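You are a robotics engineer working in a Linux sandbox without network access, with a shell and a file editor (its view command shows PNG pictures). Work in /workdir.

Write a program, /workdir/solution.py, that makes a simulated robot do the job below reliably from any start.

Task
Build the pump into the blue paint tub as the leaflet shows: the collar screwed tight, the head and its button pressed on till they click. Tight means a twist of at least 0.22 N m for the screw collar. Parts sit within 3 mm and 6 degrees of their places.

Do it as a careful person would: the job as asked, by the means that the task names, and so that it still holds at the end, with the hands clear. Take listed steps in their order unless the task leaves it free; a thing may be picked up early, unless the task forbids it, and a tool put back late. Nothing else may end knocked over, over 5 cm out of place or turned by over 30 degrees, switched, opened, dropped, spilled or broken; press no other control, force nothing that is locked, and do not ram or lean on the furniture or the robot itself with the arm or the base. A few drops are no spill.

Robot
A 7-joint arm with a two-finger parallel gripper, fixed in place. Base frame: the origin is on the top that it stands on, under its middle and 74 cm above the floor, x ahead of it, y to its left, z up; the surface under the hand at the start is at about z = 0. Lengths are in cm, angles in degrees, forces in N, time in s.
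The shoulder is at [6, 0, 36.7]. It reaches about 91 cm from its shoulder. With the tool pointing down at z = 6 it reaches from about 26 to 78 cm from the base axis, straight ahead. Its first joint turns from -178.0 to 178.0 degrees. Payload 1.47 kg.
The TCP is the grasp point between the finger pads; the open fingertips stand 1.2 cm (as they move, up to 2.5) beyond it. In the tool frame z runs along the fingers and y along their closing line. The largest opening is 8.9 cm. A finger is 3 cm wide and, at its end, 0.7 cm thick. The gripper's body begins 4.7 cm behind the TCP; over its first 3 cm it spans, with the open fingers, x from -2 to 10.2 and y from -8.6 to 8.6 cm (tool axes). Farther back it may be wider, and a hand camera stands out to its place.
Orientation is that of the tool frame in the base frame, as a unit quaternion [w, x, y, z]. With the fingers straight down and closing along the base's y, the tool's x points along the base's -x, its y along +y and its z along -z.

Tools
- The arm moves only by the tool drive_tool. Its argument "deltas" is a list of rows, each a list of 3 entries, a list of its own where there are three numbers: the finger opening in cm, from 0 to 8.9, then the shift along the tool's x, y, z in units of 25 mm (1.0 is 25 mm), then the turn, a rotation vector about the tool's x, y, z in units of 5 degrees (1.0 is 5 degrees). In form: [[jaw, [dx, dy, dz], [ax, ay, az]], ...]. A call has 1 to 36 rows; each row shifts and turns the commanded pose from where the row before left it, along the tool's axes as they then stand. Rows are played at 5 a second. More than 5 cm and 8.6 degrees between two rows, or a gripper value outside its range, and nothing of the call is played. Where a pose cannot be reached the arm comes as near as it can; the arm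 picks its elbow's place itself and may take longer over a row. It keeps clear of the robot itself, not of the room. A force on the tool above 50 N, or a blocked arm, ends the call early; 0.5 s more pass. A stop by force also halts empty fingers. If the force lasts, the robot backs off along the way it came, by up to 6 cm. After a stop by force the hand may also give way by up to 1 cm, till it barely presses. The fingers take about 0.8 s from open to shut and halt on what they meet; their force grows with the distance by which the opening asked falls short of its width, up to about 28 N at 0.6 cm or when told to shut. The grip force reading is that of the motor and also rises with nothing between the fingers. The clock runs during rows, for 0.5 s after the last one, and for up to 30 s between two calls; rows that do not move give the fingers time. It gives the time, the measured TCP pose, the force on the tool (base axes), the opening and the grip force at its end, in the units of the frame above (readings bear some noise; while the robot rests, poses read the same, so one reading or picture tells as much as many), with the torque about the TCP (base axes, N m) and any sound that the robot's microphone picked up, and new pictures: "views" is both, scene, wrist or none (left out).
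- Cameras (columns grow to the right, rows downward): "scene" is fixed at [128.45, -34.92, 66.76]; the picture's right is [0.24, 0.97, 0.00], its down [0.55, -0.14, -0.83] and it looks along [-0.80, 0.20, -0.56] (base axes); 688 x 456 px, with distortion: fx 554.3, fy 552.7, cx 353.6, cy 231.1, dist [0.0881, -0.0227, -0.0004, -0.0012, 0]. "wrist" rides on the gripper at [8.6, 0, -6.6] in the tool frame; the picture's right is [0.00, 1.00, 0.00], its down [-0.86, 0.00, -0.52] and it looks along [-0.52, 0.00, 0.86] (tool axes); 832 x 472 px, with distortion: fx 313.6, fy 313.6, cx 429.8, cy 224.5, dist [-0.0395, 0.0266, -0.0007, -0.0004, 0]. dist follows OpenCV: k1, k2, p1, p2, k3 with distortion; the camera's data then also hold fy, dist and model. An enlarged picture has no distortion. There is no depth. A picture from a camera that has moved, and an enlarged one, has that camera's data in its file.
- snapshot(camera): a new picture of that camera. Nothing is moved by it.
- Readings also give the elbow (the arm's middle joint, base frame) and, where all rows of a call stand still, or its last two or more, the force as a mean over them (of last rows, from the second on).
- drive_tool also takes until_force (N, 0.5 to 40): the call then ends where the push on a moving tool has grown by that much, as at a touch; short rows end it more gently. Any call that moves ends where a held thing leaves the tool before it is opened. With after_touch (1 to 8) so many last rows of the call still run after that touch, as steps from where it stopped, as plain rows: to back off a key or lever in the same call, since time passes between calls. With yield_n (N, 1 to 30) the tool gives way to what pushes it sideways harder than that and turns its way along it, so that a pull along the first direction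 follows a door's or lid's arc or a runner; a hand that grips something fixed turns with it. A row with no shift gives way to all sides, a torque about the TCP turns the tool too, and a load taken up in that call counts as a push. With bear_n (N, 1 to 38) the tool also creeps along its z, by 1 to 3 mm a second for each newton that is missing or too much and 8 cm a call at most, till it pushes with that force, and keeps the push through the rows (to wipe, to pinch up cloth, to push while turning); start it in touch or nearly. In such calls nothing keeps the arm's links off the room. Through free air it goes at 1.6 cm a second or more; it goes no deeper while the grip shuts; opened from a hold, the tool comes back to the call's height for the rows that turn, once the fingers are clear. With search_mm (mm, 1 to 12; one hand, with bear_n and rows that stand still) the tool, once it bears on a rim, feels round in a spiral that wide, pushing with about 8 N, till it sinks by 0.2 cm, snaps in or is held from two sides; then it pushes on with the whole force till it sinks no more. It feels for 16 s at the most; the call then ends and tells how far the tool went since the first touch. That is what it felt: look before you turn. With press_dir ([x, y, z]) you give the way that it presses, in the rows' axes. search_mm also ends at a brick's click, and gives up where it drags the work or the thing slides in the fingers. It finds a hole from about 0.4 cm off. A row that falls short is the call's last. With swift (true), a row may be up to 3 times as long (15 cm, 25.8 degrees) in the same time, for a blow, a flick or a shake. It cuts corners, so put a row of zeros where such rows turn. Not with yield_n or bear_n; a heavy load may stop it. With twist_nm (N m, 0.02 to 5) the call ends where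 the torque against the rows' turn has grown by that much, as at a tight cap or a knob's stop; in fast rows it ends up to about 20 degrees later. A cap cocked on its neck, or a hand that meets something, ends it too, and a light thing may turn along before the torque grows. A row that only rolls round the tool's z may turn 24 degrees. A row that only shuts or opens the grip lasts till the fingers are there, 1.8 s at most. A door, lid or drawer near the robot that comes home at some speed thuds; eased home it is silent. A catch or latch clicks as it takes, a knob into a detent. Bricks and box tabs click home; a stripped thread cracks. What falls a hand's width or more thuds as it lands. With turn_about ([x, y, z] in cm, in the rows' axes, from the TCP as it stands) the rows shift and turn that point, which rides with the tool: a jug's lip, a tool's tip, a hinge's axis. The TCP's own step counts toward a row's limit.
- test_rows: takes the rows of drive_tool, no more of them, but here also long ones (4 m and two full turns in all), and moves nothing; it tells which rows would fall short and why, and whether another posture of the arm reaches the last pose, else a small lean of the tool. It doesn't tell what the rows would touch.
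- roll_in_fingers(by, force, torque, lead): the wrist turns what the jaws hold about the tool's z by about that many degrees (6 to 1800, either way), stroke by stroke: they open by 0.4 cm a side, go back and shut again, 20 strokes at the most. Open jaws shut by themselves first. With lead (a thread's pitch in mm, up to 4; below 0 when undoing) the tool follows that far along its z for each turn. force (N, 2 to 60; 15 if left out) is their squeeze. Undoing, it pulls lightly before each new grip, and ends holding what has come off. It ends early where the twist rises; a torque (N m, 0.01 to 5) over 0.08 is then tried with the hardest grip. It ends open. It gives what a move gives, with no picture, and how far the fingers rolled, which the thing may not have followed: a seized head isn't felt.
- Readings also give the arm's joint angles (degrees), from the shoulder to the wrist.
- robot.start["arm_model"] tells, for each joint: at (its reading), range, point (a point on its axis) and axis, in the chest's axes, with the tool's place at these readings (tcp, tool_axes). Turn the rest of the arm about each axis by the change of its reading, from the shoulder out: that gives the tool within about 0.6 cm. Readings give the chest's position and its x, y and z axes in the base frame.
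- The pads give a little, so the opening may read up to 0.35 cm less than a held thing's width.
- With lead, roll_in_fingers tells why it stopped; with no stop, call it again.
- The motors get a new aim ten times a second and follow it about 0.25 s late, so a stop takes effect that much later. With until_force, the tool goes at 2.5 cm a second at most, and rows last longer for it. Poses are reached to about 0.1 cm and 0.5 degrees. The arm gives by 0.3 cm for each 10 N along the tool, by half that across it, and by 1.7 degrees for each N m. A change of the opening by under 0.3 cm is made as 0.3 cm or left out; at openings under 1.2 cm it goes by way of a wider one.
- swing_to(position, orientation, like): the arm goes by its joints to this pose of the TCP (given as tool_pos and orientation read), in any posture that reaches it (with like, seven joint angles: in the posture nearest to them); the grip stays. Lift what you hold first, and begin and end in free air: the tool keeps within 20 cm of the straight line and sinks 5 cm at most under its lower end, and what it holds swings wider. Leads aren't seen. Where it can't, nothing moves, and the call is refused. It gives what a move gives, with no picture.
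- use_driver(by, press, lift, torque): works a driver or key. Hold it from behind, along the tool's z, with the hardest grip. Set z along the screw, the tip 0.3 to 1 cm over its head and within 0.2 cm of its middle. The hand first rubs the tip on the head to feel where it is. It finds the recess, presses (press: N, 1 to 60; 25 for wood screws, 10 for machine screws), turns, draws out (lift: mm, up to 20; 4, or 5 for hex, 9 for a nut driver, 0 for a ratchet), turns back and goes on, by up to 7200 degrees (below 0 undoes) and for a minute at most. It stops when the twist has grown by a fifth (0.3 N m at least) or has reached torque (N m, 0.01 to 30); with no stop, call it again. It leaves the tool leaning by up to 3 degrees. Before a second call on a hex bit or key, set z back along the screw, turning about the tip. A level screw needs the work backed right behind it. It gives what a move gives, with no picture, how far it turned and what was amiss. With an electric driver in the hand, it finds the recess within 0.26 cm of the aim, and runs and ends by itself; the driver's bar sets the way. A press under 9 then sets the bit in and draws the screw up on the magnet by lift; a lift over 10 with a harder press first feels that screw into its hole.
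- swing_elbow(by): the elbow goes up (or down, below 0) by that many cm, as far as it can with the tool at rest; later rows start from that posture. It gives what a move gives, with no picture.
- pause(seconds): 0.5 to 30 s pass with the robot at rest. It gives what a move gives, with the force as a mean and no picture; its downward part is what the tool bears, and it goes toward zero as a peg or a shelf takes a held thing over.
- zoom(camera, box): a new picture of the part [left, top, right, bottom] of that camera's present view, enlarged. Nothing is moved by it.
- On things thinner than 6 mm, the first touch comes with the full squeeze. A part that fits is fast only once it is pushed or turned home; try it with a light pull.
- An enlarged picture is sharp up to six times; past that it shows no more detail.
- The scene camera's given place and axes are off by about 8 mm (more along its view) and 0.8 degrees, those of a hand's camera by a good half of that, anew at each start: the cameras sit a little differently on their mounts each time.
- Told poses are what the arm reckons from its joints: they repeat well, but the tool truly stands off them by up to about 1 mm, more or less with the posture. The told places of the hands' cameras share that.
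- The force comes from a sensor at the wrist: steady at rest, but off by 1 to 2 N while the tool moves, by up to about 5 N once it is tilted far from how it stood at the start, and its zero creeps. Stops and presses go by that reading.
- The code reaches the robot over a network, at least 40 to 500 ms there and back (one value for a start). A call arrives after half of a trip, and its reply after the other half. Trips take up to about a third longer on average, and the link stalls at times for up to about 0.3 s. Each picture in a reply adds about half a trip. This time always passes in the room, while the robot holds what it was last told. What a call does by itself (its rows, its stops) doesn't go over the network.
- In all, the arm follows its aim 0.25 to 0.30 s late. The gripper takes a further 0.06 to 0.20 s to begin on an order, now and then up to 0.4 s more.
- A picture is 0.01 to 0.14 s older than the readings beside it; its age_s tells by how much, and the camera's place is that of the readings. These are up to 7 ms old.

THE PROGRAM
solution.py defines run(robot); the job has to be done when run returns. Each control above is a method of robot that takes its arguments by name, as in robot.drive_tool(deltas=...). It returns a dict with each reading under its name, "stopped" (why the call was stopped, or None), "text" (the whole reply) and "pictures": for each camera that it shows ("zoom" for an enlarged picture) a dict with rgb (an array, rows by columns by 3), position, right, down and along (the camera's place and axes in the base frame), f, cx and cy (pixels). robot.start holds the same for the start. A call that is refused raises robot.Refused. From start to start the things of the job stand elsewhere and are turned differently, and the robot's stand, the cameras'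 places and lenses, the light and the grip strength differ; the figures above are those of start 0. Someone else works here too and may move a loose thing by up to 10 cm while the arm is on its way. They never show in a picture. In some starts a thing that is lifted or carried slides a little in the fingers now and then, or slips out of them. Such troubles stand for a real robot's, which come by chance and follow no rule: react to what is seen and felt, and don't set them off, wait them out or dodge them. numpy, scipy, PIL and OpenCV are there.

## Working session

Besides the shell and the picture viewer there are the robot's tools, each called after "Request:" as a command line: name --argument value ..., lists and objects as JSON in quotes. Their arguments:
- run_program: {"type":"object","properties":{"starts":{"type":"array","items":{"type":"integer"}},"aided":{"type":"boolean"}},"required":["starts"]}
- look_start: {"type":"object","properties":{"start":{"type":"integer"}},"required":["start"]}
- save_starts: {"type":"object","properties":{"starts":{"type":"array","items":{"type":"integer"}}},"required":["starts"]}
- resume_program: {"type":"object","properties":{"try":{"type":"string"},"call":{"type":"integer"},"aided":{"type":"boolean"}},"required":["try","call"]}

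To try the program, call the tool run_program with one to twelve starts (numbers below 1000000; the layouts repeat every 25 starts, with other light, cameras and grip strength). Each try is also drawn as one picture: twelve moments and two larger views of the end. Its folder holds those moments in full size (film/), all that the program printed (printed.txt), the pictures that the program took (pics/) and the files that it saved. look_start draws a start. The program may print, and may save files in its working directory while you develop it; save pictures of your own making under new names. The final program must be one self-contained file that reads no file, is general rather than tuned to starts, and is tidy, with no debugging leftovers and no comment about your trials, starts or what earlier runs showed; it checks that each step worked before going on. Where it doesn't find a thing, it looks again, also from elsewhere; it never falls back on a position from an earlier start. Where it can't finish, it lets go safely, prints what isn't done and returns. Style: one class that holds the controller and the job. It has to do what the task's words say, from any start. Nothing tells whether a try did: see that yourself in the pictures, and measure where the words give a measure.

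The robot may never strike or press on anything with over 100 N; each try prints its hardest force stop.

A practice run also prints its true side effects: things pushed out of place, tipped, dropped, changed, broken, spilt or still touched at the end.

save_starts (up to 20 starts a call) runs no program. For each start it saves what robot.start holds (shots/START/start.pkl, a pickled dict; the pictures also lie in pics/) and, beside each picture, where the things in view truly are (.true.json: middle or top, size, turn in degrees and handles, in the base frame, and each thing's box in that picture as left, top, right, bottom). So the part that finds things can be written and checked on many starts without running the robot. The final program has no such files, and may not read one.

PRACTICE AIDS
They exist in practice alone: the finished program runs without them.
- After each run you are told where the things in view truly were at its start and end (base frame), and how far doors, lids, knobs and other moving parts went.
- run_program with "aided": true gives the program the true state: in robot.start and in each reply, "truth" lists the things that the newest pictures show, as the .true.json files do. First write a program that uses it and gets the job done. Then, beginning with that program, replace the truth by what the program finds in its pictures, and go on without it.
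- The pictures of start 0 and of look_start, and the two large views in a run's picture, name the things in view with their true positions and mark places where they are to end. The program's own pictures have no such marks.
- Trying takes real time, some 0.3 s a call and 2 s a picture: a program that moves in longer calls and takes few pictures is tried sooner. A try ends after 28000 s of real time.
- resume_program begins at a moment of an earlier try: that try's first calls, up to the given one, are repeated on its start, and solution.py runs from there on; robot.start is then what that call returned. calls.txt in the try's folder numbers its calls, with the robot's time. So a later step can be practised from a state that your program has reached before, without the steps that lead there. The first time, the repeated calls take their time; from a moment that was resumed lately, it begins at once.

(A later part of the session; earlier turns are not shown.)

Request:
run_program --starts '[119,121,122,123,124,125,126,127]'

```text
start 119: the program ran to its end; ended at 808 s after 579 calls; force stops 0; side effects: none; picture: runs/049_start119/film.png
truly, at the start (base frame, cm): blue paint tub middle [44.1, 20.7, 7.5], turned 148.0 degrees; pump barrel middle [43.3, -3.1, 1.5], turned -177.0 degrees; valve ball middle [19.7, 28.7, 0.7], turned -36.0 degrees; pump spring middle [73.5, 38.9, 2.0], turned -143.0 degrees; pump piston middle [59.5, 23.2, 4.3], turned 91.0 degrees; guide bush middle [75.4, 16.4, 1.0], turned 10.0 degrees; lock sleeve middle [58.5, 18.9, 1.3], turned -26.0 degrees; screw collar middle [17.4, 16.0, 1.5], turned 140.0 degrees; pump head middle [70.3, 24.4, 5.6], turned 90.0 degrees; blue button middle [9.2, 27.0, 0.9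], turned -61.0 degrees; leaflet middle [48.0, 42.7, 13.3], turned 0.0 degrees; well rack middle [28.0, 16.0, 2.4], turned 0.0 degrees
truly, at the end (base frame, cm): blue paint tub middle [44.1, 20.7, 7.5], turned 145.0 degrees; lock sleeve middle [44.2, 20.7, 17.9], turned -60.0 degrees; screw collar middle [44.1, 20.7, 15.1], turned -64.0 degrees; pump head middle [46.1, 23.3, 21.3], turned 143.0 degrees; blue button middle [44.2, 20.8, 23.4], turned -179.0 degrees; leaflet middle [48.0, 42.7, 13.3], turned 0.0 degrees; well rack middle [28.0, 16.0, 2.4], turned 0.0 degrees
The pump is built in.

start 121: the program ran to its end; ended at 795 s after 592 calls; force stops 0; side effects: none; picture: runs/049_start121/film.png
truly, at the start (base frame, cm): blue paint tub middle [42.0, 20.6, 7.5], turned -73.0 degrees; pump barrel middle [56.8, 43.9, 1.5], turned -85.0 degrees; valve ball middle [15.1, 29.1, 0.7], turned 49.0 degrees; pump spring middle [55.4, 26.5, 2.0], turned -44.0 degrees; pump piston middle [56.0, 33.2, 4.3], turned -35.0 degrees; guide bush middle [74.0, 3.9, 1.0], turned -169.0 degrees; lock sleeve middle [52.9, 38.6, 1.3], turned 76.0 degrees; screw collar middle [20.5, 48.6, 1.5], turned 55.0 degrees; pump head middle [71.7, 42.7, 5.6], turned 90.0 degrees; blue button middle [45.7, 42.3, 0.9], turned 59.0 degrees; well rack middle [28.0, 31.0, 2.4], turned 0.0 degrees; leaflet middle [48.0, 57.7, 13.3], turned 0.0 degrees
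truly, at the end (base frame, cm): blue paint tub middle [42.2, 20.5, 7.5], turned -84.0 degrees; lock sleeve middle [42.2, 20.6, 17.9], turned -6.0 degrees; screw collar middle [42.2, 20.5, 15.1], turned 120.0 degrees; pump head middle [39.1, 20.3, 21.3], turned -83.0 degrees; blue button middle [42.2, 20.6, 23.4], turned -16.0 degrees; well rack middle [28.0, 31.0, 2.4], turned 0.0 degrees
The pump is built in.

start 122: the program ran to its end; ended at 853 s after 599 calls; force stops 0; side effects: none; picture: runs/049_start122/film.png
truly, at the start (base frame, cm): blue paint tub middle [43.0, 35.2, 7.5], turned 66.0 degrees; pump barrel middle [23.4, 27.9, 2.3], turned -55.0 degrees; valve ball middle [35.2, 19.3, 0.7], turned -86.0 degrees; pump spring middle [44.7, 20.0, 2.0], turned -20.0 degrees; pump piston middle [42.3, 11.0, 4.3], turned 146.0 degrees; guide bush middle [62.5, 32.3, 1.4], turned 93.0 degrees; lock sleeve middle [73.8, 31.5, 1.3], turned 99.0 degrees; screw collar middle [9.0, 42.2, 1.5], turned 82.0 degrees; pump head middle [65.1, 26.8, 5.6], turned 93.0 degrees; blue button middle [13.3, 34.5, 0.9], turned -7.0 degrees; well rack middle [23.0, 31.0, 2.4], turned 0.0 degrees; leaflet middle [39.1, 56.8, 13.3], turned 0.0 degrees
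truly, at the end (base frame, cm): blue paint tub middle [42.9, 35.3, 7.5], turned 61.0 degrees; lock sleeve middle [43.0, 35.4, 17.9], turned 28.0 degrees; screw collar middle [42.9, 35.3, 15.1], turned 114.0 degrees; pump head middle [45.7, 33.9, 21.3], turned 61.0 degrees; blue button middle [42.9, 35.4, 23.4], turned 55.0 degrees; leaflet middle [39.1, 56.8, 13.3], turned 0.0 degrees; well rack middle [23.0, 31.0, 2.4], turned 0.0 degrees; peg rack middle [62.3, 18.7, 2.7], turned 3.0 degrees
The pump is built in.

start 123: the program ran to its end; ended at 1291 s after 675 calls; force stops 0; side effects: none; picture: runs/049_start123/film.png
truly, at the start (base frame, cm): blue paint tub middle [43.3, 24.7, 7.5], turned 119.0 degrees; pump barrel middle [58.2, 41.5, 1.5], turned -120.0 degrees; valve ball middle [54.4, 4.9, 0.7], turned 16.0 degrees; pump spring middle [23.6, -4.1, 2.0], turned -63.0 degrees; pump piston middle [72.7, 12.6, 4.3], turned -80.0 degrees; guide bush middle [26.0, -14.7, 1.0], turned 50.0 degrees; lock sleeve middle [29.8, 17.0, 1.3], turned -84.0 degrees; screw collar middle [80.2, 29.7, 1.5], turned -105.0 degrees; pump head middle [48.0, -14.5, 5.6], turned -45.0 degrees; blue button middle [51.8, 13.1, 0.9], turned -55.0 degrees; peg rack middle [44.7, -6.5, 2.7], turned -135.0 degrees; leaflet middle [79.5, -0.5, 13.3], turned -136.0 degrees
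truly, at the end (base frame, cm): blue paint tub middle [43.4, 24.6, 7.5], turned 117.0 degrees; lock sleeve middle [43.5, 24.6, 17.9], turned -85.0 degrees; screw collar middle [43.4, 24.6, 15.1], turned 126.0 degrees; pump head middle [46.3, 26.1, 21.3], turned 118.0 degrees; blue button middle [43.6, 24.6, 23.4], turned 19.0 degrees
setback: the spring is no longer where it was
setback: the arm was stopped on its way (the held thing left the tool; the commanded pose is now the measured one)
The pump is built in.

start 124: the program ran to its end; ended at 871 s after 612 calls; force stops 0; side effects: none; picture: runs/049_start124/film.png
truly, at the start (base frame, cm): blue paint tub middle [42.4, -14.0, 7.5], turned 64.0 degrees; pump barrel middle [29.8, 6.0, 1.8], turned -76.0 degrees; valve ball middle [65.8, -7.4, 0.7], turned 105.0 degrees; pump spring middle [52.2, -23.7, 2.0], turned 129.0 degrees; pump piston middle [58.5, -19.4, 4.3], turned -3.0 degrees; guide bush middle [65.2, -17.6, 1.4], turned -91.0 degrees; lock sleeve middle [59.2, -41.0, 1.3], turned 101.0 degrees; screw collar middle [18.7, 16.4, 1.5], turned -166.0 degrees; pump head middle [76.3, -16.9, 5.6], turned 57.0 degrees; blue button middle [51.9, -2.8, 0.9], turned 4.0 degrees; peg rack middle [69.2, -21.8, 2.7], turned -33.0 degrees; well rack middle [38.2, 5.7, 2.4], turned -45.0 degrees
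truly, at the end (base frame, cm): blue paint tub middle [42.2, -13.9, 7.5], turned 53.0 degrees; lock sleeve middle [42.2, -14.0, 17.9], turned 70.0 degrees; screw collar middle [42.2, -13.9, 15.1], turned -102.0 degrees; pump head middle [44.7, -15.8, 21.3], turned 54.0 degrees; blue button middle [42.1, -14.0, 23.4], turned -71.0 degrees; well rack middle [38.2, 5.7, 2.4], turned -45.0 degrees
setback: the barrel is not between the fingers as it should be
The pump is built in.

start 125: the program ran to its end; ended at 805 s after 593 calls; force stops 0; side effects: none; picture: runs/049_start125/film.png
truly, at the start (base frame, cm): blue paint tub middle [40.7, -32.8, 7.5], turned -64.0 degrees; pump barrel middle [60.8, -30.5, 1.9], turned 139.0 degrees; valve ball middle [76.6, -27.6, 0.7], turned -174.0 degrees; pump spring middle [34.3, 1.8, 1.0], turned 162.0 degrees; pump piston middle [39.6, -50.4, 4.3], turned -101.0 degrees; guide bush middle [48.3, -11.6, 1.0], turned -126.0 degrees; lock sleeve middle [39.3, 4.3, 1.3], turned -55.0 degrees; screw collar middle [58.2, -23.1, 1.5], turned -138.0 degrees; pump head middle [22.8, -18.1, 5.6], turned -107.0 degrees; blue button middle [58.9, -52.4, 0.9], turned -86.0 degrees; peg rack middle [28.2, -11.4, 2.7], turned 163.0 degrees
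truly, at the end (base frame, cm): blue paint tub middle [40.7, -32.7, 7.5], turned -68.0 degrees; lock sleeve middle [40.7, -32.8, 17.9], turned -138.0 degrees; screw collar middle [40.7, -32.7, 15.1], turned -25.0 degrees; pump head middle [37.8, -34.0, 21.3], turned -67.0 degrees; blue button middle [40.7, -32.8, 23.4], turned -176.0 degrees; leaflet middle [15.8, -37.1, 13.3], turned 137.0 degrees; peg rack middle [28.2, -11.4, 2.7], turned 163.0 degrees; well rack middle [53.8, -41.0, 2.4], turned 135.0 degrees
setback: the spring is not between the fingers as it should be
The pump is built in.

start 126: the program ran to its end; ended at 1645 s after 738 calls; force stops 0; side effects: none; picture: runs/049_start126/film.png
truly, at the start (base frame, cm): blue paint tub middle [51.9, 22.8, 7.5], turned 56.0 degrees; pump barrel middle [28.4, 46.8, 1.5], turned 85.0 degrees; pump spring middle [83.7, 28.6, 2.0], turned 119.0 degrees; pump piston middle [34.3, 15.5, 4.3], turned -106.0 degrees; guide bush middle [51.8, 41.9, 1.0], turned 155.0 degrees; lock sleeve middle [74.2, 9.3, 1.3], turned -153.0 degrees; screw collar middle [16.7, 48.5, 1.5], turned -4.0 degrees; pump head middle [74.3, 33.2, 5.6], turned 85.0 degrees; blue button middle [18.0, 31.8, 0.9], turned 52.0 degrees; well rack middle [28.0, 31.0, 2.4], turned 0.0 degrees; peg rack middle [70.5, 25.5, 2.7], turned -5.0 degrees; leaflet middle [48.0, 57.7, 13.3], turned 0.0 degrees
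truly, at the end (base frame, cm): blue paint tub middle [51.9, 22.8, 7.5], turned 56.0 degrees; pump barrel middle [28.4, 46.8, 1.5], turned 85.0 degrees; valve ball middle [19.4, 25.3, 0.7], turned -131.0 degrees; pump spring middle [83.7, 28.6, 2.0], turned 119.0 degrees; pump piston middle [34.3, 15.5, 4.3], turned -106.0 degrees; guide bush middle [51.8, 41.9, 1.0], turned 155.0 degrees; lock sleeve middle [74.2, 9.3, 1.3], turned -153.0 degrees; screw collar middle [16.7, 48.5, 1.5], turned -4.0 degrees; pump head middle [74.3, 33.2, 5.6], turned 85.0 degrees; blue button middle [18.0, 31.8, 0.9], turned 52.0 degrees; well rack middle [28.0, 31.0, 2.4], turned 0.0 degrees; leaflet middle [48.0, 57.7, 13.3], turned 0.0 degrees; peg rack middle [70.5, 25.5, 2.7], turned -5.0 degrees
setback: no grip on the barrel lets it go in
setback: no grip on the barrel lets it go in
setback: no grip on the barrel lets it go in
setback: no grip on the barrel lets it go in
setback: no grip on the barrel lets it go in
setback: no grip on the barrel lets it go in
setback: no grip on the barrel lets it go in
Not done: the barrel is not built in; the ball is not built in; the spring is not built in; the piston is not built in; the bush is not built in; the collar is not built in; the sleeve is not built in; the head is not built in; the button is not built in

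start 127: the program ran to its end; ended at 212 s after 112 calls; force stops 0; side effects: none; picture: runs/049_start127/film.png
truly, at the start (base frame, cm): blue paint tub middle [44.3, 24.0, 7.5], turned 4.0 degrees; pump barrel middle [48.5, 41.0, 1.5], turned 93.0 degrees; valve ball middle [31.3, 19.2, 0.7], turned 38.0 degrees; pump spring middle [51.4, 37.4, 2.0], turned 47.0 degrees; pump piston middle [37.2, 36.6, 4.3], turned -3.0 degrees; guide bush middle [63.1, 28.1, 1.8], turned -33.0 degrees; lock sleeve middle [56.6, 14.5, 1.3], turned 171.0 degrees; screw collar middle [18.9, 11.2, 1.5], turned -15.0 degrees; pump head middle [71.1, 33.4, 5.6], turned 76.0 degrees; blue button middle [13.4, 45.8, 0.9], turned 41.0 degrees; well rack middle [23.0, 31.0, 2.4], turned 0.0 degrees; leaflet middle [44.2, 55.7, 13.3], turned 1.0 degrees
truly, at the end (base frame, cm): blue paint tub middle [44.3, 24.0, 7.5], turned 4.0 degrees; pump barrel middle [48.5, 41.0, 1.5], turned 93.0 degrees; valve ball middle [31.3, 19.2, 0.7], turned 38.0 degrees; pump spring middle [51.4, 37.4, 2.0], turned 47.0 degrees; pump piston middle [37.2, 36.6, 4.3], turned -3.0 degrees; guide bush middle [63.1, 28.1, 1.8], turned -33.0 degrees; lock sleeve middle [56.6, 14.5, 1.3], turned 171.0 degrees; screw collar middle [18.9, 11.2, 1.5], turned -15.0 degrees; pump head middle [71.1, 33.4, 5.6], turned 76.0 degrees; blue button middle [13.4, 45.8, 0.9], turned 41.0 degrees; peg rack middle [66.0, 26.4, 2.7], turned -14.0 degrees
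setback: the tub did not look the same from all sides
setback: the tub did not look the same from all sides
setback: the tub did not look the same from all sides
setback: the tub did not look the same from all sides
setback: the tub did not look the same from all sides
setback: the tub did not look the same from all sides
setback: the tub did not look the same from all sides
Not done: nothing is built in
```

```bash
cd /workdir && sed -n 800,1240p solution.py
```

```text
            return 0.0, frame
        frame = pose(there - centre) @ frame
        half = int(1.25 * size * self.scale(view, there)) + 4
        play = half * 2 // 3
        mask = self.silhouette(view, self.placed(shape, frame), (2 * half + 1,) * 2, pixel - half).astype(np.float32)
        band = cv2.dilate(mask, np.ones((7, 7))) - cv2.dilate(mask, np.ones((3, 3)))
        shift = np.float32([[1, 0, half + play - pixel[0]], [0, 1, half + play - pixel[1]]])
        like, other, seen = cv2.split(cv2.warpAffine(layers, shift, (2 * (half + play) + 1,) * 2))

        def mean(layer, region, least):
            total, count = (cv2.matchTemplate(image, region, cv2.TM_CCORR) for image in (layer, seen))
            return total / np.maximum(count, least * region.sum() + 1e-6)

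        score = mean(like, mask, 0.8) + mean(seen - other, band, 0.6) - 1
        best = np.array(np.unravel_index(score.argmax(), score.shape)[::-1])
        return float(score.max()), pose(self.cast(view, pixel + best - play, centre[2]) - there) @ frame

    def grounded(self, name, frame, view):
        """A guess at the table's height, slid along the line of sight onto a rack's plate if one is under it."""
        centre = moved(frame, self.middle(SHAPES[name])[0])[0]
        way = self.lens(view)[:3, 3] - centre
        shift = way * PLATE / way[2]
        racks = [self.things[rack] for rack in RACKS if rack in self.things]
        if name in STEPS and self.lowest(name, frame) < 1 and any(
                np.all(abs((centre + shift - rack[:3, 3]) @ rack[:3, :2]) < [3.5, 11.5]) for rack in racks):
            return pose(shift) @ frame
        return frame

    @staticmethod
    def play_of(name, frame):
        """How far a resting thing's first guess may be off, in its three shifts and three turns."""
        if name not in STEPS:
            return [1, 1, 0.02, 0, 0, 0 if name == "tub" else 5]
        standing = lean_of(frame) % 179.9 < 0.2 and name != "head"
        if standing:
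            return [1, 1, 0.2 if name == "ball" else 0.04, 0, 0, 0]
        return [1, 1, 0.05 if name == "spring" else 0.3, 3, 3, 8]

    def screens(self, *skip):
        return [piece for name in self.things if name not in (*skip, "wall", "column") for piece in self.shape_of(name)]

    def sees(self, view, point, border=3):
        lens = self.lens(view)
        return self.within(view, self.project(view, point), border) & ((point - lens[:3, 3]) @ lens[:3, 2] > 1)

    def doubt(self, name, frame, views):
        """How far a part's surroundings speak against it: neither table nor rack, or for the ball, more steel."""
        radius = self.middle(SHAPES[name])[1] + 1
        ring = self.centre_of(name, frame) * [1, 1, 0] + radius * level(np.arange(0, 360, 10.0))
        screens, shares = self.screens(name, *RACKS) + self.placed(SHAPES[name], frame), [np.ones(4)]
        for view in views:
            open_ = self.sees(view, ring) & ~self.blocked(screens + view["hand"], ring, self.lens(view)[:3, 3])
            shares.append(self.sample(self.ground(view), self.project(view, ring[None]))[0, open_])
        halos = [self.halo(frame, view) for view in views if name == "ball" and self.sees(view, frame[:3, 3])]
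        return max(0.0, 0.9 - np.concatenate(shares).mean()) * (name in STEPS) + 2 * min(halos, default=0.0)

    def halo(self, frame, view):
        """How much steel and how many gleams lie right round the ball's outline, as they do on the spring's coils."""
        centre, eye = self.centre_of("ball", frame), self.lens(view)[:3, 3]
        rings = np.multiply.outer([0.9, 1.0, 1.1, 1.2], level(np.arange(0, 360, 5.0)))
        rings = moved(self.pointing(centre, eye - centre), rings)
        pixels, screens = self.project(view, rings), self.screens("ball", "spring", *RACKS) + view["hand"]
        open_ = cv2.distanceTransform(np.uint8(~self.silhouette(view, screens)), cv2.DIST_L2, 3)
        open_ = self.sample(open_, pixels) > 0.4 * self.scale(view, centre)
        tones = self.sample(view["tone"], pixels)
        gleams = np.linalg.norm(tones - np.roll(tones, 1, 1), axis=2) > 14
        steel = self.sample(self.likeness(view, "steel"), pixels)
        return (steel * open_).mean() + max(0.0, (gleams * open_).mean() - 0.15)

    def coloured(self, name, frame, views):
        """How much of a part's surface, as far as it would show, has the part's colour in the best of the views."""
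        shape, shares = self.placed(SHAPES[name], frame), [0.0]
        rings = self.skin(shape[0])
        points = np.vstack([rings[:-1] + k * (rings[1:] - rings[:-1]) for k in (0.3, 0.5, 0.7)]).reshape(-1, 3)
        for view in views:
            screens = [*shape, *self.screens(name), *view["hand"]]
            shown = self.sees(view, points) & ~self.blocked(screens, points, self.lens(view)[:3, 3])
            like = self.sample(self.likeness(view, LOOKS[name][0]), self.project(view, points[None]))[0, shown]
            shares.append(like.sum() / max(len(like), 20))
        return max(shares)

    def find(self, name, views, hints=()):
        """The likely poses of a thing in some pictures, as (score, pose), best first; hints are poses to try too."""
        known, screens = self.screens(name, *(RACKS if name in STEPS else ())), self.screens(name)
        guesses = [(score, self.grounded(name, frame, view))
                   for view in views for score, frame in self.spot(name, view, known)[:6]]
        found, tried = [], []
        for score, frame in sorted(guesses + [(0.5, hint) for hint in hints], key=lambda guess: -guess[0]):
            if len(tried) < 8 and all(abs(frame - other).max() > 0.3 for other in tried):
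                tried.append(frame)
                showing = [view for view in views if self.sees(view, frame[:3, 3], -30)]
                frame = self.fit(SHAPES[name], frame, showing, self.play_of(name, frame), 0.6, screens)
                shown = self.support(SHAPES[name], frame, showing, screens)
                found.append((0.5 * score + shown - 1.2 * self.doubt(name, frame, showing), frame))
        return sorted(found, key=lambda each: -each[0])

    def pin_down(self, name, frame, view, others):
        """Lays a resting part on a close view, with its depth from other views too; gives its pose and support."""
        shape, screens, play = SHAPES[name], self.screens(name), self.play_of(name, frame)
        best = None, -1.0
        for views in ([view], [view, *others], [view, *others]):
            frame = self.fit(shape, frame, views, play, 0.5, screens)
            frame = raised(frame, max(0.0, -0.1 - self.lowest(name, frame)))
            near = self.fit(shape, frame, [view], np.minimum(play, SLIGHT), 0.2, screens)
            shown = self.support(shape, near, [view], screens)
            if shown > best[1] - 0.08:
                best = near, shown
        if name == "spring" and best[1] < 0.72:  # its coils can be taken for its ends
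            centre, shifts = self.centre_of(name, best[0]), np.linspace(-0.8, 0.8, 5)
            x, y, yaw = grid(shifts, shifts, [0, -7, 7] if play[5] else [0])
            for start in pose(centre + np.c_[x, y, 0 * x], np.outer(yaw, UP)) @ pose(-centre) @ best[0]:
                near = self.fit(shape, start, [view], np.minimum(play, [0.3, 0.3, 0.02, 1, 1, 4]), 0, screens)
                best = max(best, (near, self.support(shape, near, [view], screens)), key=lambda each: each[1])
        return best

    def find_leaflet(self, views, guess, spans):
        """Lays the leaflet's border and its blue prints on the pictures, in ever finer steps; gives score and pose."""
        def face(across, up):
            return np.stack(np.broadcast_arrays(across, -9.65 + 0.498 * up, 0.3 + 0.867 * up), -1).reshape(-1, 3)

        def border(out):
            return np.vstack([face(np.linspace(-19, 19, 8), np.array([[-out], [30.2 + out]])),
                              face(np.array([[-21 - out], [21 + out]]), np.linspace(2, 28, 6))])

        frames, prints = guess[None], face(np.array([-15.1, 5.2, 13.4, 16.8]), np.array([23.5, 3.5, 4.8, 4.8]))
        for span, step, turn, notch in spans:
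            shifts, turns = np.arange(-span, span + 0.01, step), np.arange(-turn, turn + 0.01, notch)
            x, y, yaw = grid(shifts, shifts, turns)
            frames = (frames[:, None] @ pose(np.c_[x, y, 0 * x], np.outer(yaw, UP))).reshape(-1, 4, 4)
            score = np.zeros(len(frames))
            for view in views:
                eye, blur = self.lens(view)[:3, 3], 0.3 * step * self.scale(view, guess[:3, 3] + 13 * UP)
                facing = ((eye - frames[:, :3, 3]) * (frames[:, :3, :3] @ [0, -0.867, 0.498])).sum(1) > 20
                inset = max(0.3, 0.6 * step)
                for colour, points, weight in (("paper", border(-inset), 1), ("paper", border(inset), -1),
                                               ("blue", prints, 0.7 * (step > 0.9))):
                    layer = cv2.GaussianBlur(self.likeness(view, colour), (0, 0), np.clip(blur, 0.5, 12))
                    pixels = self.project(view, moved(frames, points))
                    columns, rows = np.moveaxis(np.clip(pixels, 0, np.array(layer.shape[::-1]) - 1).astype(int), -1, 0)
                    score += weight * facing * ((layer[rows, columns] - 0.5) * self.within(view, pixels)).mean(1)
            frames, best = frames[np.argsort(-score)[:6]], score.max()
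        return best, frames[0]

    # Planning grips

    @staticmethod
    def pad_places(name, lean, limits):
        """For a lean of the tool on a part: places of the tool in the part's frame, and how well each grips.

        limits holds the heights on the part between which the fingers stay, and the least merit of a grip.
        """
        width, (bottom, top) = GRIPS[name][:2]
        tip, turn = fingertip(width), hand_frame(0, lean)[:3, :3]
        out, up = np.meshgrid(np.arange(-1.5, 1.51, 0.1), np.arange(bottom - 1.5, top + 1.5, 0.05))
        places = np.c_[out.ravel(), 0 * out.ravel(), up.ravel()] - turn[:, 2] * (tip - 1)
        line = np.outer(np.linspace(bottom, top, 15), UP)
        x, _, z = np.moveaxis((line - places[:, None]) @ turn, 2, 0)
        inset = np.minimum(1.5 - abs(x), 1.85 - abs(z - tip + 2))
        contact = (np.clip(inset, 0, 0.5) / 0.5).mean(1) * (top - bottom)
        merit = contact / min(top - bottom, 2.2)
        merit = np.minimum(merit, 0.9 + 0.1 * merit) + 0.03 * inset.max(1).clip(0, 1.5) - 0.02 * abs(x).min(1)
        corners = places[:, None] + np.array([[-1.5, 0, tip], [1.5, 0, tip], [-1.5, 0, -2], [1.5, 0, -2]]) @ turn.T
        rim = np.stack([(np.array([side, 0, limits[1]]) - places) @ turn for side in np.linspace(-1.6, 1.6, 5)], 1)
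        clear = ~np.any((abs(rim[..., 0]) < 1.5) & (rim[..., 2] < tip), 1) | (limits[1] > 50)
        good = (corners[..., 2].min(1) >= limits[0]) & clear & (merit > limits[2])
        merit += 0.01 * places[:, 2] * (1 if limits[1] < 50 else -1)
        return places[good], corners[good], merit[good]

    @staticmethod
    def past_spout(grips):
        """Whether the fingers, with the tool at these poses in the head's frame, shut past its spout."""
        x, y, z = np.moveaxis(moved(np.linalg.inv(grips), np.linspace([1.9, 0, 2.45], [7, 0, 2.1], 18)), -1, 0)
        beside = np.hypot(np.maximum(abs(x) - 1.5, 0), np.maximum(z - fingertip(GRIPS["head"][0]), 0)) > 0.62
        return np.all(beside | (abs(y) < 1.2) | (abs(y) > 5), -1)

    def grips(self, name, limits, step):
        """Ways to grip a part where it lies: the tool in the part's frame, and a cost for each."""
        part, found, costs = self.things[name], [], []
        angles = np.arange(0, 360, step)
        for lean in np.arange(-180, 180, 10):
            tools = part @ spin(angles) @ hand_frame(0, lean)
            turns = list(spin(angles)[(abs(tools[:, 2, 1]) < 0.14) & (tools[:, 2, 2] < -0.4)])
            places, corners, merit = self.pad_places(name, lean, limits) if turns else ([], [], [])
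            for turn in turns if len(places) else []:
                lowest = (corners @ (part @ turn)[2, :3]).min(1) + part[2, 3]
                clear = self.past_spout(turn @ hand_frame(0, lean, places)) if name == "head" else True
                options = [np.where(clear & (lowest > floor + 0.15), merit, -1) for floor in (0, PLATE, 2.2)]
                if name in ("barrel", "piston"):
                    ends = np.percentile(places[:, 2], [15, 40]), np.percentile(places[:, 2], [60, 85])
                    options += [np.where(places[:, 2] < end, options[0], -1) for end in ends[0]]
                    options += [np.where(places[:, 2] > end, options[0], -1) for end in ends[1]]
                for best in {option.argmax() for option in options if option.max() > 0}:
                    found.append(turn @ hand_frame(0, lean, places[best]))
                    costs.append(3 * (1.1 - merit[best]) + (lean_of(part @ found[-1]) / 50 - 3.6) ** 2)
        return np.array(found).reshape(-1, 4, 4), np.array(costs)

    def way_up(self, point):
        """The way from a point into the open, for each cm of rise: straight up, or slanted out from under the stand."""
        ways = np.vstack([UP, UP + 1.5 * level(np.arange(0, 360, 15.0))])
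        gaps = self.distance(SHAPES["stand"], point + np.multiply.outer([2, 4, 6, 8], ways)).min(0)
        return UP if gaps[0] > OVERHANG else ways[gaps.argmax()]

    def rate(self, frames, opening, rise, skip=(), way=UP):
        """For tool poses that are entered from rise above: the posture up there, and a cost (infinite if unfit)."""
        gap = np.min([self.hand_room(raised(frames, rise * k, way), opening, skip) for k in (0, 0.1, 0.25, 0.5, 1)], 0)
        cost = np.where(gap > 0.1, 0.25 / (gap.clip(0.1, 1.5)), np.inf)
        angles, free = np.zeros((len(frames), 7)), np.isfinite(cost)
        if free.any():
            below, strain = self.postures(frames[free])
            angles[free], more = self.postures(raised(frames[free], rise, way), below)
            clear = np.minimum(self.arm_room(below), self.arm_room(angles[free])) > 0.5
            cost[free] += np.where(clear, np.maximum(strain, more), np.inf)
        return angles, cost

    @staticmethod
    def repeats(frames, tried):
        """For each tool pose, how many of those tried before are turned much like it."""
        return sum(np.linalg.norm(turn_between(frames, each), axis=1) < 25 for each in tried)

    @staticmethod
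    def release_height(name, grip):
        """How high a part's origin is when it is let go: on its seat, or as near as the fingers can take it."""
        seat, rim, _ = LEVELS[name]
        tip = fingertip(GRIPS[name][0])
        return max(seat, rim + 0.25 - moved(grip, np.array([[1.5, 0, tip], [-1.5, 0, tip]]))[:, 2].min())

    def ways_in(self, name, grip):
        """For a grip on a part: tool poses that hold it over the tub, their postures and their costs."""
        height, hover = self.release_height(name, grip), LEVELS[name][2] + HOVER
        yaws = np.array([self.label]) if name == "head" else np.arange(0, 360, 15.0)
        frames = pose(self.things["tub"][:3, 3] * [1, 1, 0] + height * UP) @ spin(yaws) @ grip
        angles, cost = self.rate(frames, GRIPS[name][0] + SPREAD, hover - height)
        sight = unit((self.lens(self.cameras["scene"])[:3, 3] - frames[:, :3, 3]) * [1, 1, 0])
        _, across, behind = np.einsum("ni,nij->jn", -sight, frames[:, :3, :3])
        cost += 0.4 * abs(across) + 1.5 * np.maximum(behind - 0.3, 0) + np.maximum(-frames[:, 2, 0], 0)
        cost += 0.5 * (self.hand_room(frames, 0, self.built) < 3)
        return raised(frames, hover - height), angles, cost + (lean_of(grip) / 70 - 2.57) ** 2 * (name != "barrel")

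    def free_spots(self):
        """Three places on the table, within easy reach, that have the most room round them."""
        spots, reach = self.table, np.linalg.norm(self.table, axis=1)
        gaps = {name: self.distance(self.shape_of(name), spots + 2 * UP) for name in self.things if name != self.held}
        room = np.min([gap - 6 * (name in ("tub", "leaflet", "wall", "stand")) for name, gap in gaps.items()], 0)
        merit = np.minimum(room, 11) - (abs(reach - 49) / 14) ** 3 - np.maximum(abs(heading(spots)) - 80, 0)
        chosen = []
        for _ in range(3):
            chosen.append(spots[merit.argmax()])
            merit -= 10 * (np.linalg.norm(spots - chosen[-1], axis=1) < 6)
        return np.array(chosen)

    @staticmethod
    def astray(name, parts):
        """A cost for setting a part down in these poses: none if it stands as it should, some if on the way to that."""
        lean = lean_of(parts)
        if name in ("ball", "spring", "sleeve"):
            return np.minimum(lean, 180 - lean) / 8 * (name != "ball")
        if name == "head":  # from a slant it falls any way; laid on its side, it stays
            return np.where(lean < 20, lean, 60 + abs(lean - 80) + 90 * abs(parts[..., 2, 0])) / 8
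        return abs(lean - LOOKS[name][2][0]) / 8

    def ways_down(self, name, grip, spots):
        """For a grip on a part: tool poses over free spots that set it down as upright as may be, and so on."""
        parts = hand_frame(*grid(np.arange(0, 360, 30), TILTS)) @ np.linalg.inv(grip)
        parts[:, :3, 3] = -parts[:, :3, :3] @ self.middle(SHAPES[name])[0]
        parts = raised(parts, -np.array([self.lowest(name, part) for part in parts]))
        parts = (pose(spots)[:, None] @ parts).reshape(-1, 4, 4)
        frames = parts @ grip
        angles, cost = self.rate(raised(frames, 0.1), GRIPS[name][0] + SPREAD, RISE, [name])
        cost += np.where(self.part_room(name, raised(parts, 0.2)) > 1, 0, np.inf)
        if name == "barrel":
            again = parts @ hand_frame(0, 80, (1, 0, 11))
            again[:, :3, :3] = hand_frame(heading(parts[:, :3, 2]), 0)[:, :3, :3]
            again[:, 2, 3] = 3.5
            cost += self.rate(again, GRIPS[name][0] + SPREAD, RISE, [name])[1]
        return raised(frames, RISE), angles, cost + self.astray(name, parts)

    def plan(self, name, direct, step=15, rolls=(0,)):
        """The best grip on a loose part in which it can go straight to the tub, or else to a free spot; if any.

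        It is given as the part's pose, the tool's pose in its frame at the pick and once it is held, and the posture
        over it. The grips tried lie step degrees apart, and lean sideways by the angles in rolls.
        """
        _, _, (lowest, highest), for_tub = GRIPS[name]
        ends = [pose()] + [pose(2 * self.middle(SHAPES[name])[0], (180, 0, 0))] * (name in ("spring", "sleeve"))
        limits = (for_tub, highest, 0.6 if name == "head" else 0.2) if direct else (lowest, highest, 0.1)
        spots, options, lying = None if direct else self.free_spots(), [], self.things[name]
        for end in ends:
            self.things[name] = lying @ end
            options += self.options(name, limits, step, rolls, spots)
        self.things[name] = lying
        return min(options, key=lambda option: option[0])[1:] if options else None

    def grippable(self, name):
        return bool(self.plan(name, True) or self.plan(name, False))

    def cut_off_by(self, name):
        """The later parts that can be gripped now, but not once this one stands on the pump."""
        seat = pose(self.things["tub"][:3, 3] + (LEVELS[name][0] + 1.5) * UP) @ spin(self.label)
        later = [other for other in STEPS[STEPS.index(name) + 1:] if other in self.things]
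        now, self.things = self.things, {**self.things, name: seat}
        doubtful = [other for other in later if not self.grippable(other)]
        self.things = now
        return [other for other in doubtful if self.plan(other, False)]

    def in_the_way(self, name):
        """The loose neighbours of a part, nearest first, without which it could be gripped."""
        loose = [other for other in STEPS if other in self.things and other not in (*self.built, name)]
        gaps = {other: self.distance(self.shape_of(name), self.centre_of(other)) for other in loose}
        for other in sorted(loose, key=gaps.get)[:3]:
            frame = self.things.pop(other)
            freed = gaps[other] < 20 and (self.plan(name, True) or self.plan(name, False, *CRAMPED))
            self.things[other] = frame
            if freed:
                yield other

    def shoves(self, name):
        """Clear paths of a part over the table, each with a place for the fingertips and what they touch there.

        The places behind the part come first, then that on its top.
        """
        centre, ways = self.centre_of(name) * [1, 1, 0], level(np.arange(0, 360, 20.0))
        skin = self.skin(self.shape_of(name)[0]).reshape(-1, 3) - centre
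        ways = ways[np.argsort(-self.room(centre + 6 * ways[:, None] + 8 * UP, 0.0, [name]))]
        for gap, length, way in itertools.product((1.0, 1.9, None), (6, 9, 13), ways):
            path = pose(np.outer(np.linspace(0, length, 7), way))
            room = self.part_room(name, raised(path @ self.things[name], 0.5))
            on_table = np.any(np.linalg.norm(self.table - centre - length * way, axis=1) < 9)
            if on_table and room.min() > min(room[0] - 0.2, 0.3):
                place = ((skin @ way).min() - gap) * way + 0.6 * UP if gap else (skin[:, 2].max() - 0.3) * UP
                yield path, centre + place, [] if gap else [name]

    def plan_shove(self, name):
        """A way to shove or drag a part with the shut fingers to where it can be gripped; if any.

        It is given as the tool's first pose, the posture over that, and the shift from there as a pose.
        """
        lying, (yaws, tilts) = self.things[name], grid(np.arange(0, 360, 15), np.arange(-40, 71, 10))
        tips = hand_frame(yaws, tilts) @ pose(np.outer(np.sign(tilts), [1.5, 0, 0]) - fingertip(0) * UP)
        for path, place, skip in self.shoves(name):
            frames, way = pose(place) @ tips, unit(path[-1, :3, 3])
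            angles, cost = self.rate(frames, 0, RISE, skip)
            for step, rise in zip(path[1:], (0, 0, 0, 0, 0, RISE)):
                free = np.isfinite(cost)
                cost[free] += self.rate(step @ frames[free], 0, rise, [name])[1]
            best = np.argmin(cost - 3 * abs(frames[:, :3, 1] @ way))
            self.things[name] = pose(-way) @ path[-1] @ lying
            freed = np.isfinite(cost[best]) and self.grippable(name)
            self.things[name] = lying
            if freed:
                return frames[best], angles[best], path[-1]
        return None

    def options(self, name, limits, step, rolls, spots):
        """Grips that can be reached and then taken on to the tub, or to one of the spots; each with its cost first."""
        part, width = self.things[name], GRIPS[name][0]
        grips, cost = self.grips(name, limits, step)
        if not len(grips):
            return []
        pad = (fingertip(width) - 0.7) * UP
        picks = np.concatenate([grips @ pose(pad, (roll, 0, 0)) @ pose(-pad) for roll in rolls])
        angles, more = self.rate(part @ picks, width + SPREAD, RISE, way=self.way_up(self.centre_of(name)))
        cost = more + np.add.outer(np.abs(rolls) / 10, cost).ravel()
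        repeats = self.repeats(part @ picks, self.tried)
        cost += np.where((repeats > 2) & (spots is None), np.inf, 1.5 * repeats)
        astray = self.astray(name, hand_frame(0, TILTS)[:, None] @ np.linalg.inv(grips)).min(0)
        least, options, onward = cost + np.tile(astray, len(rolls)) * (spots is not None), [], {}
        for index in np.argsort(least)[:np.isfinite(cost).sum()]:
            grip = grips[index % len(grips)]
            kind = tuple((grip if name == "head" else grip[2]).ravel().round(2))
            if options and (least[index] > min(option[0] for option in options) or len(onward) > 12):
                break
            if kind not in onward:
                ways = self.ways_in(name, grip) if spots is None else self.ways_down(name, grip, spots)
                onward[kind] = ways[2].min()
            if np.isfinite(onward[kind]):
                options.append((cost[index] + onward[kind], part, picks[index], grip, angles[index]))
        return options

    # Looking

    def hand_shape(self):
        """The fingers and the gripper's body where they are now, as far as they hide things."""
        half = (GRIPS[self.held][0] if self.held else self.reading["gripper_width"]) / 2
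        tip = fingertip(2 * half)
        finger = prism([(half, tip - 7), (half + 4.2, tip - 7), (half + 0.75, tip), (half, tip)], 1.55)
        return self.placed([finger, dict(finger, frame=spin(180)), slab(3.8, -6, 6, -24, -4.7)], self.tool)

    def zoom_on(self, camera, point, radius):
        """An enlarged picture of what lies within a radius of a point."""
        whole = self.cameras[camera]
        if camera == "wrist":
            whole = dict(whole, told=self.tool @ whole["told"])
        size = np.array(whole["rgb"].shape[1::-1])
        half = size * np.clip(radius * self.scale(whole, point) / size[1], 1 / 12, 1 / 2)
        centre = np.clip(self.project(whole, point), half, size - half)
        reply = self.robot.zoom(camera=camera, box=np.r_[centre - half, centre + half].round().astype(int).tolist())
        return dict(self.view_of(camera, reply["pictures"]["zoom"]), hand=self.hand_shape())

    def both_views(self, point, radius):
        return [self.zoom_on("wrist", point, radius), self.zoom_on("scene", point, radius + 2.5)]

    def look_at(self, point, radius, distance, slant=0, side=None, yaw=None, skip=()):
        """Takes the hand's camera to a distance from a point and gives its picture of it.

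        As far as the arm and the room allow, it looks from slant off the vertical, from the heading side, and with
        the hand turned to yaw. Things other than those in skip are kept out of the line of sight.
        """
        mount = self.cameras["wrist"]["told"] @ self.mounts["wrist"]
        yaws, tilts = grid(np.arange(0, 360, 20), np.arange(-32, 77, 12))
        frames = hand_frame(yaws, tilts)
        outward = -frames[:, :3, :3] @ mount[:3, :3] @ unit(np.array([0, -0.27, 1]))
        eyes = point + distance * outward
        frames[:, :3, 3] = eyes - frames[:, :3, :3] @ mount[:3, 3]
        angles, cost = self.rate(frames, self.opening, 0)
        cost += ((np.degrees(np.arccos(outward[:, 2])) - slant) / 12) ** 2 + abs(angles - self.angles).max(1) / 150
        cost += 20 * self.blocked(self.screens(*skip, self.held), point, eyes)
        cost += np.where(self.hand_room(frames, self.opening) > 2.5, 0, np.inf)
        cost += 0 if side is None else (wrapped(heading(outward) - side) / 30) ** 2
        cost += 0 if yaw is None else (wrapped(yaws - yaw) / 20) ** 2
        self.travel_to_best(frames, angles, cost)
        return self.zoom_on("wrist", point, radius)

    def sweep(self, around, radius, slant=0):
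        """Pictures that between them show the table within a radius of a point, as far as the arm reaches."""
        x, y = grid(np.arange(-12, 97, 6.0), np.arange(-96, 97, 6.0))
        spots = np.c_[x, y, 0 * x + 1.5]
        free = self.room(spots[:, None], 0.0, (*STEPS, *RACKS)) > 1
        spots = spots[free & (abs(np.hypot(x, y) - 57) < 41) & (np.hypot(x - around[0], y - around[1]) < radius)]
        views = []
        for _ in range(14):
            apart = np.linalg.norm(spots[:, None] - spots, axis=2)
            crowd = (apart < 24).sum(1)
            if crowd.max(initial=0) < (3 if views else 1):
                break
            aim = (crowd - 0.02 * (apart * (apart < 24)).sum(1) / crowd).argmax()
            seen = apart[aim] < 9
            with contextlib.suppress(Setback):
                views.append(self.look_at(spots[aim], 22, 52, slant, skip=STEPS))
                eye = self.lens(views[-1])[:3, 3]
                seen |= self.sees(views[-1], spots, 12) & ~self.blocked(self.screens(*STEPS, *RACKS), spots, eye)
            spots = spots[~seen]
```

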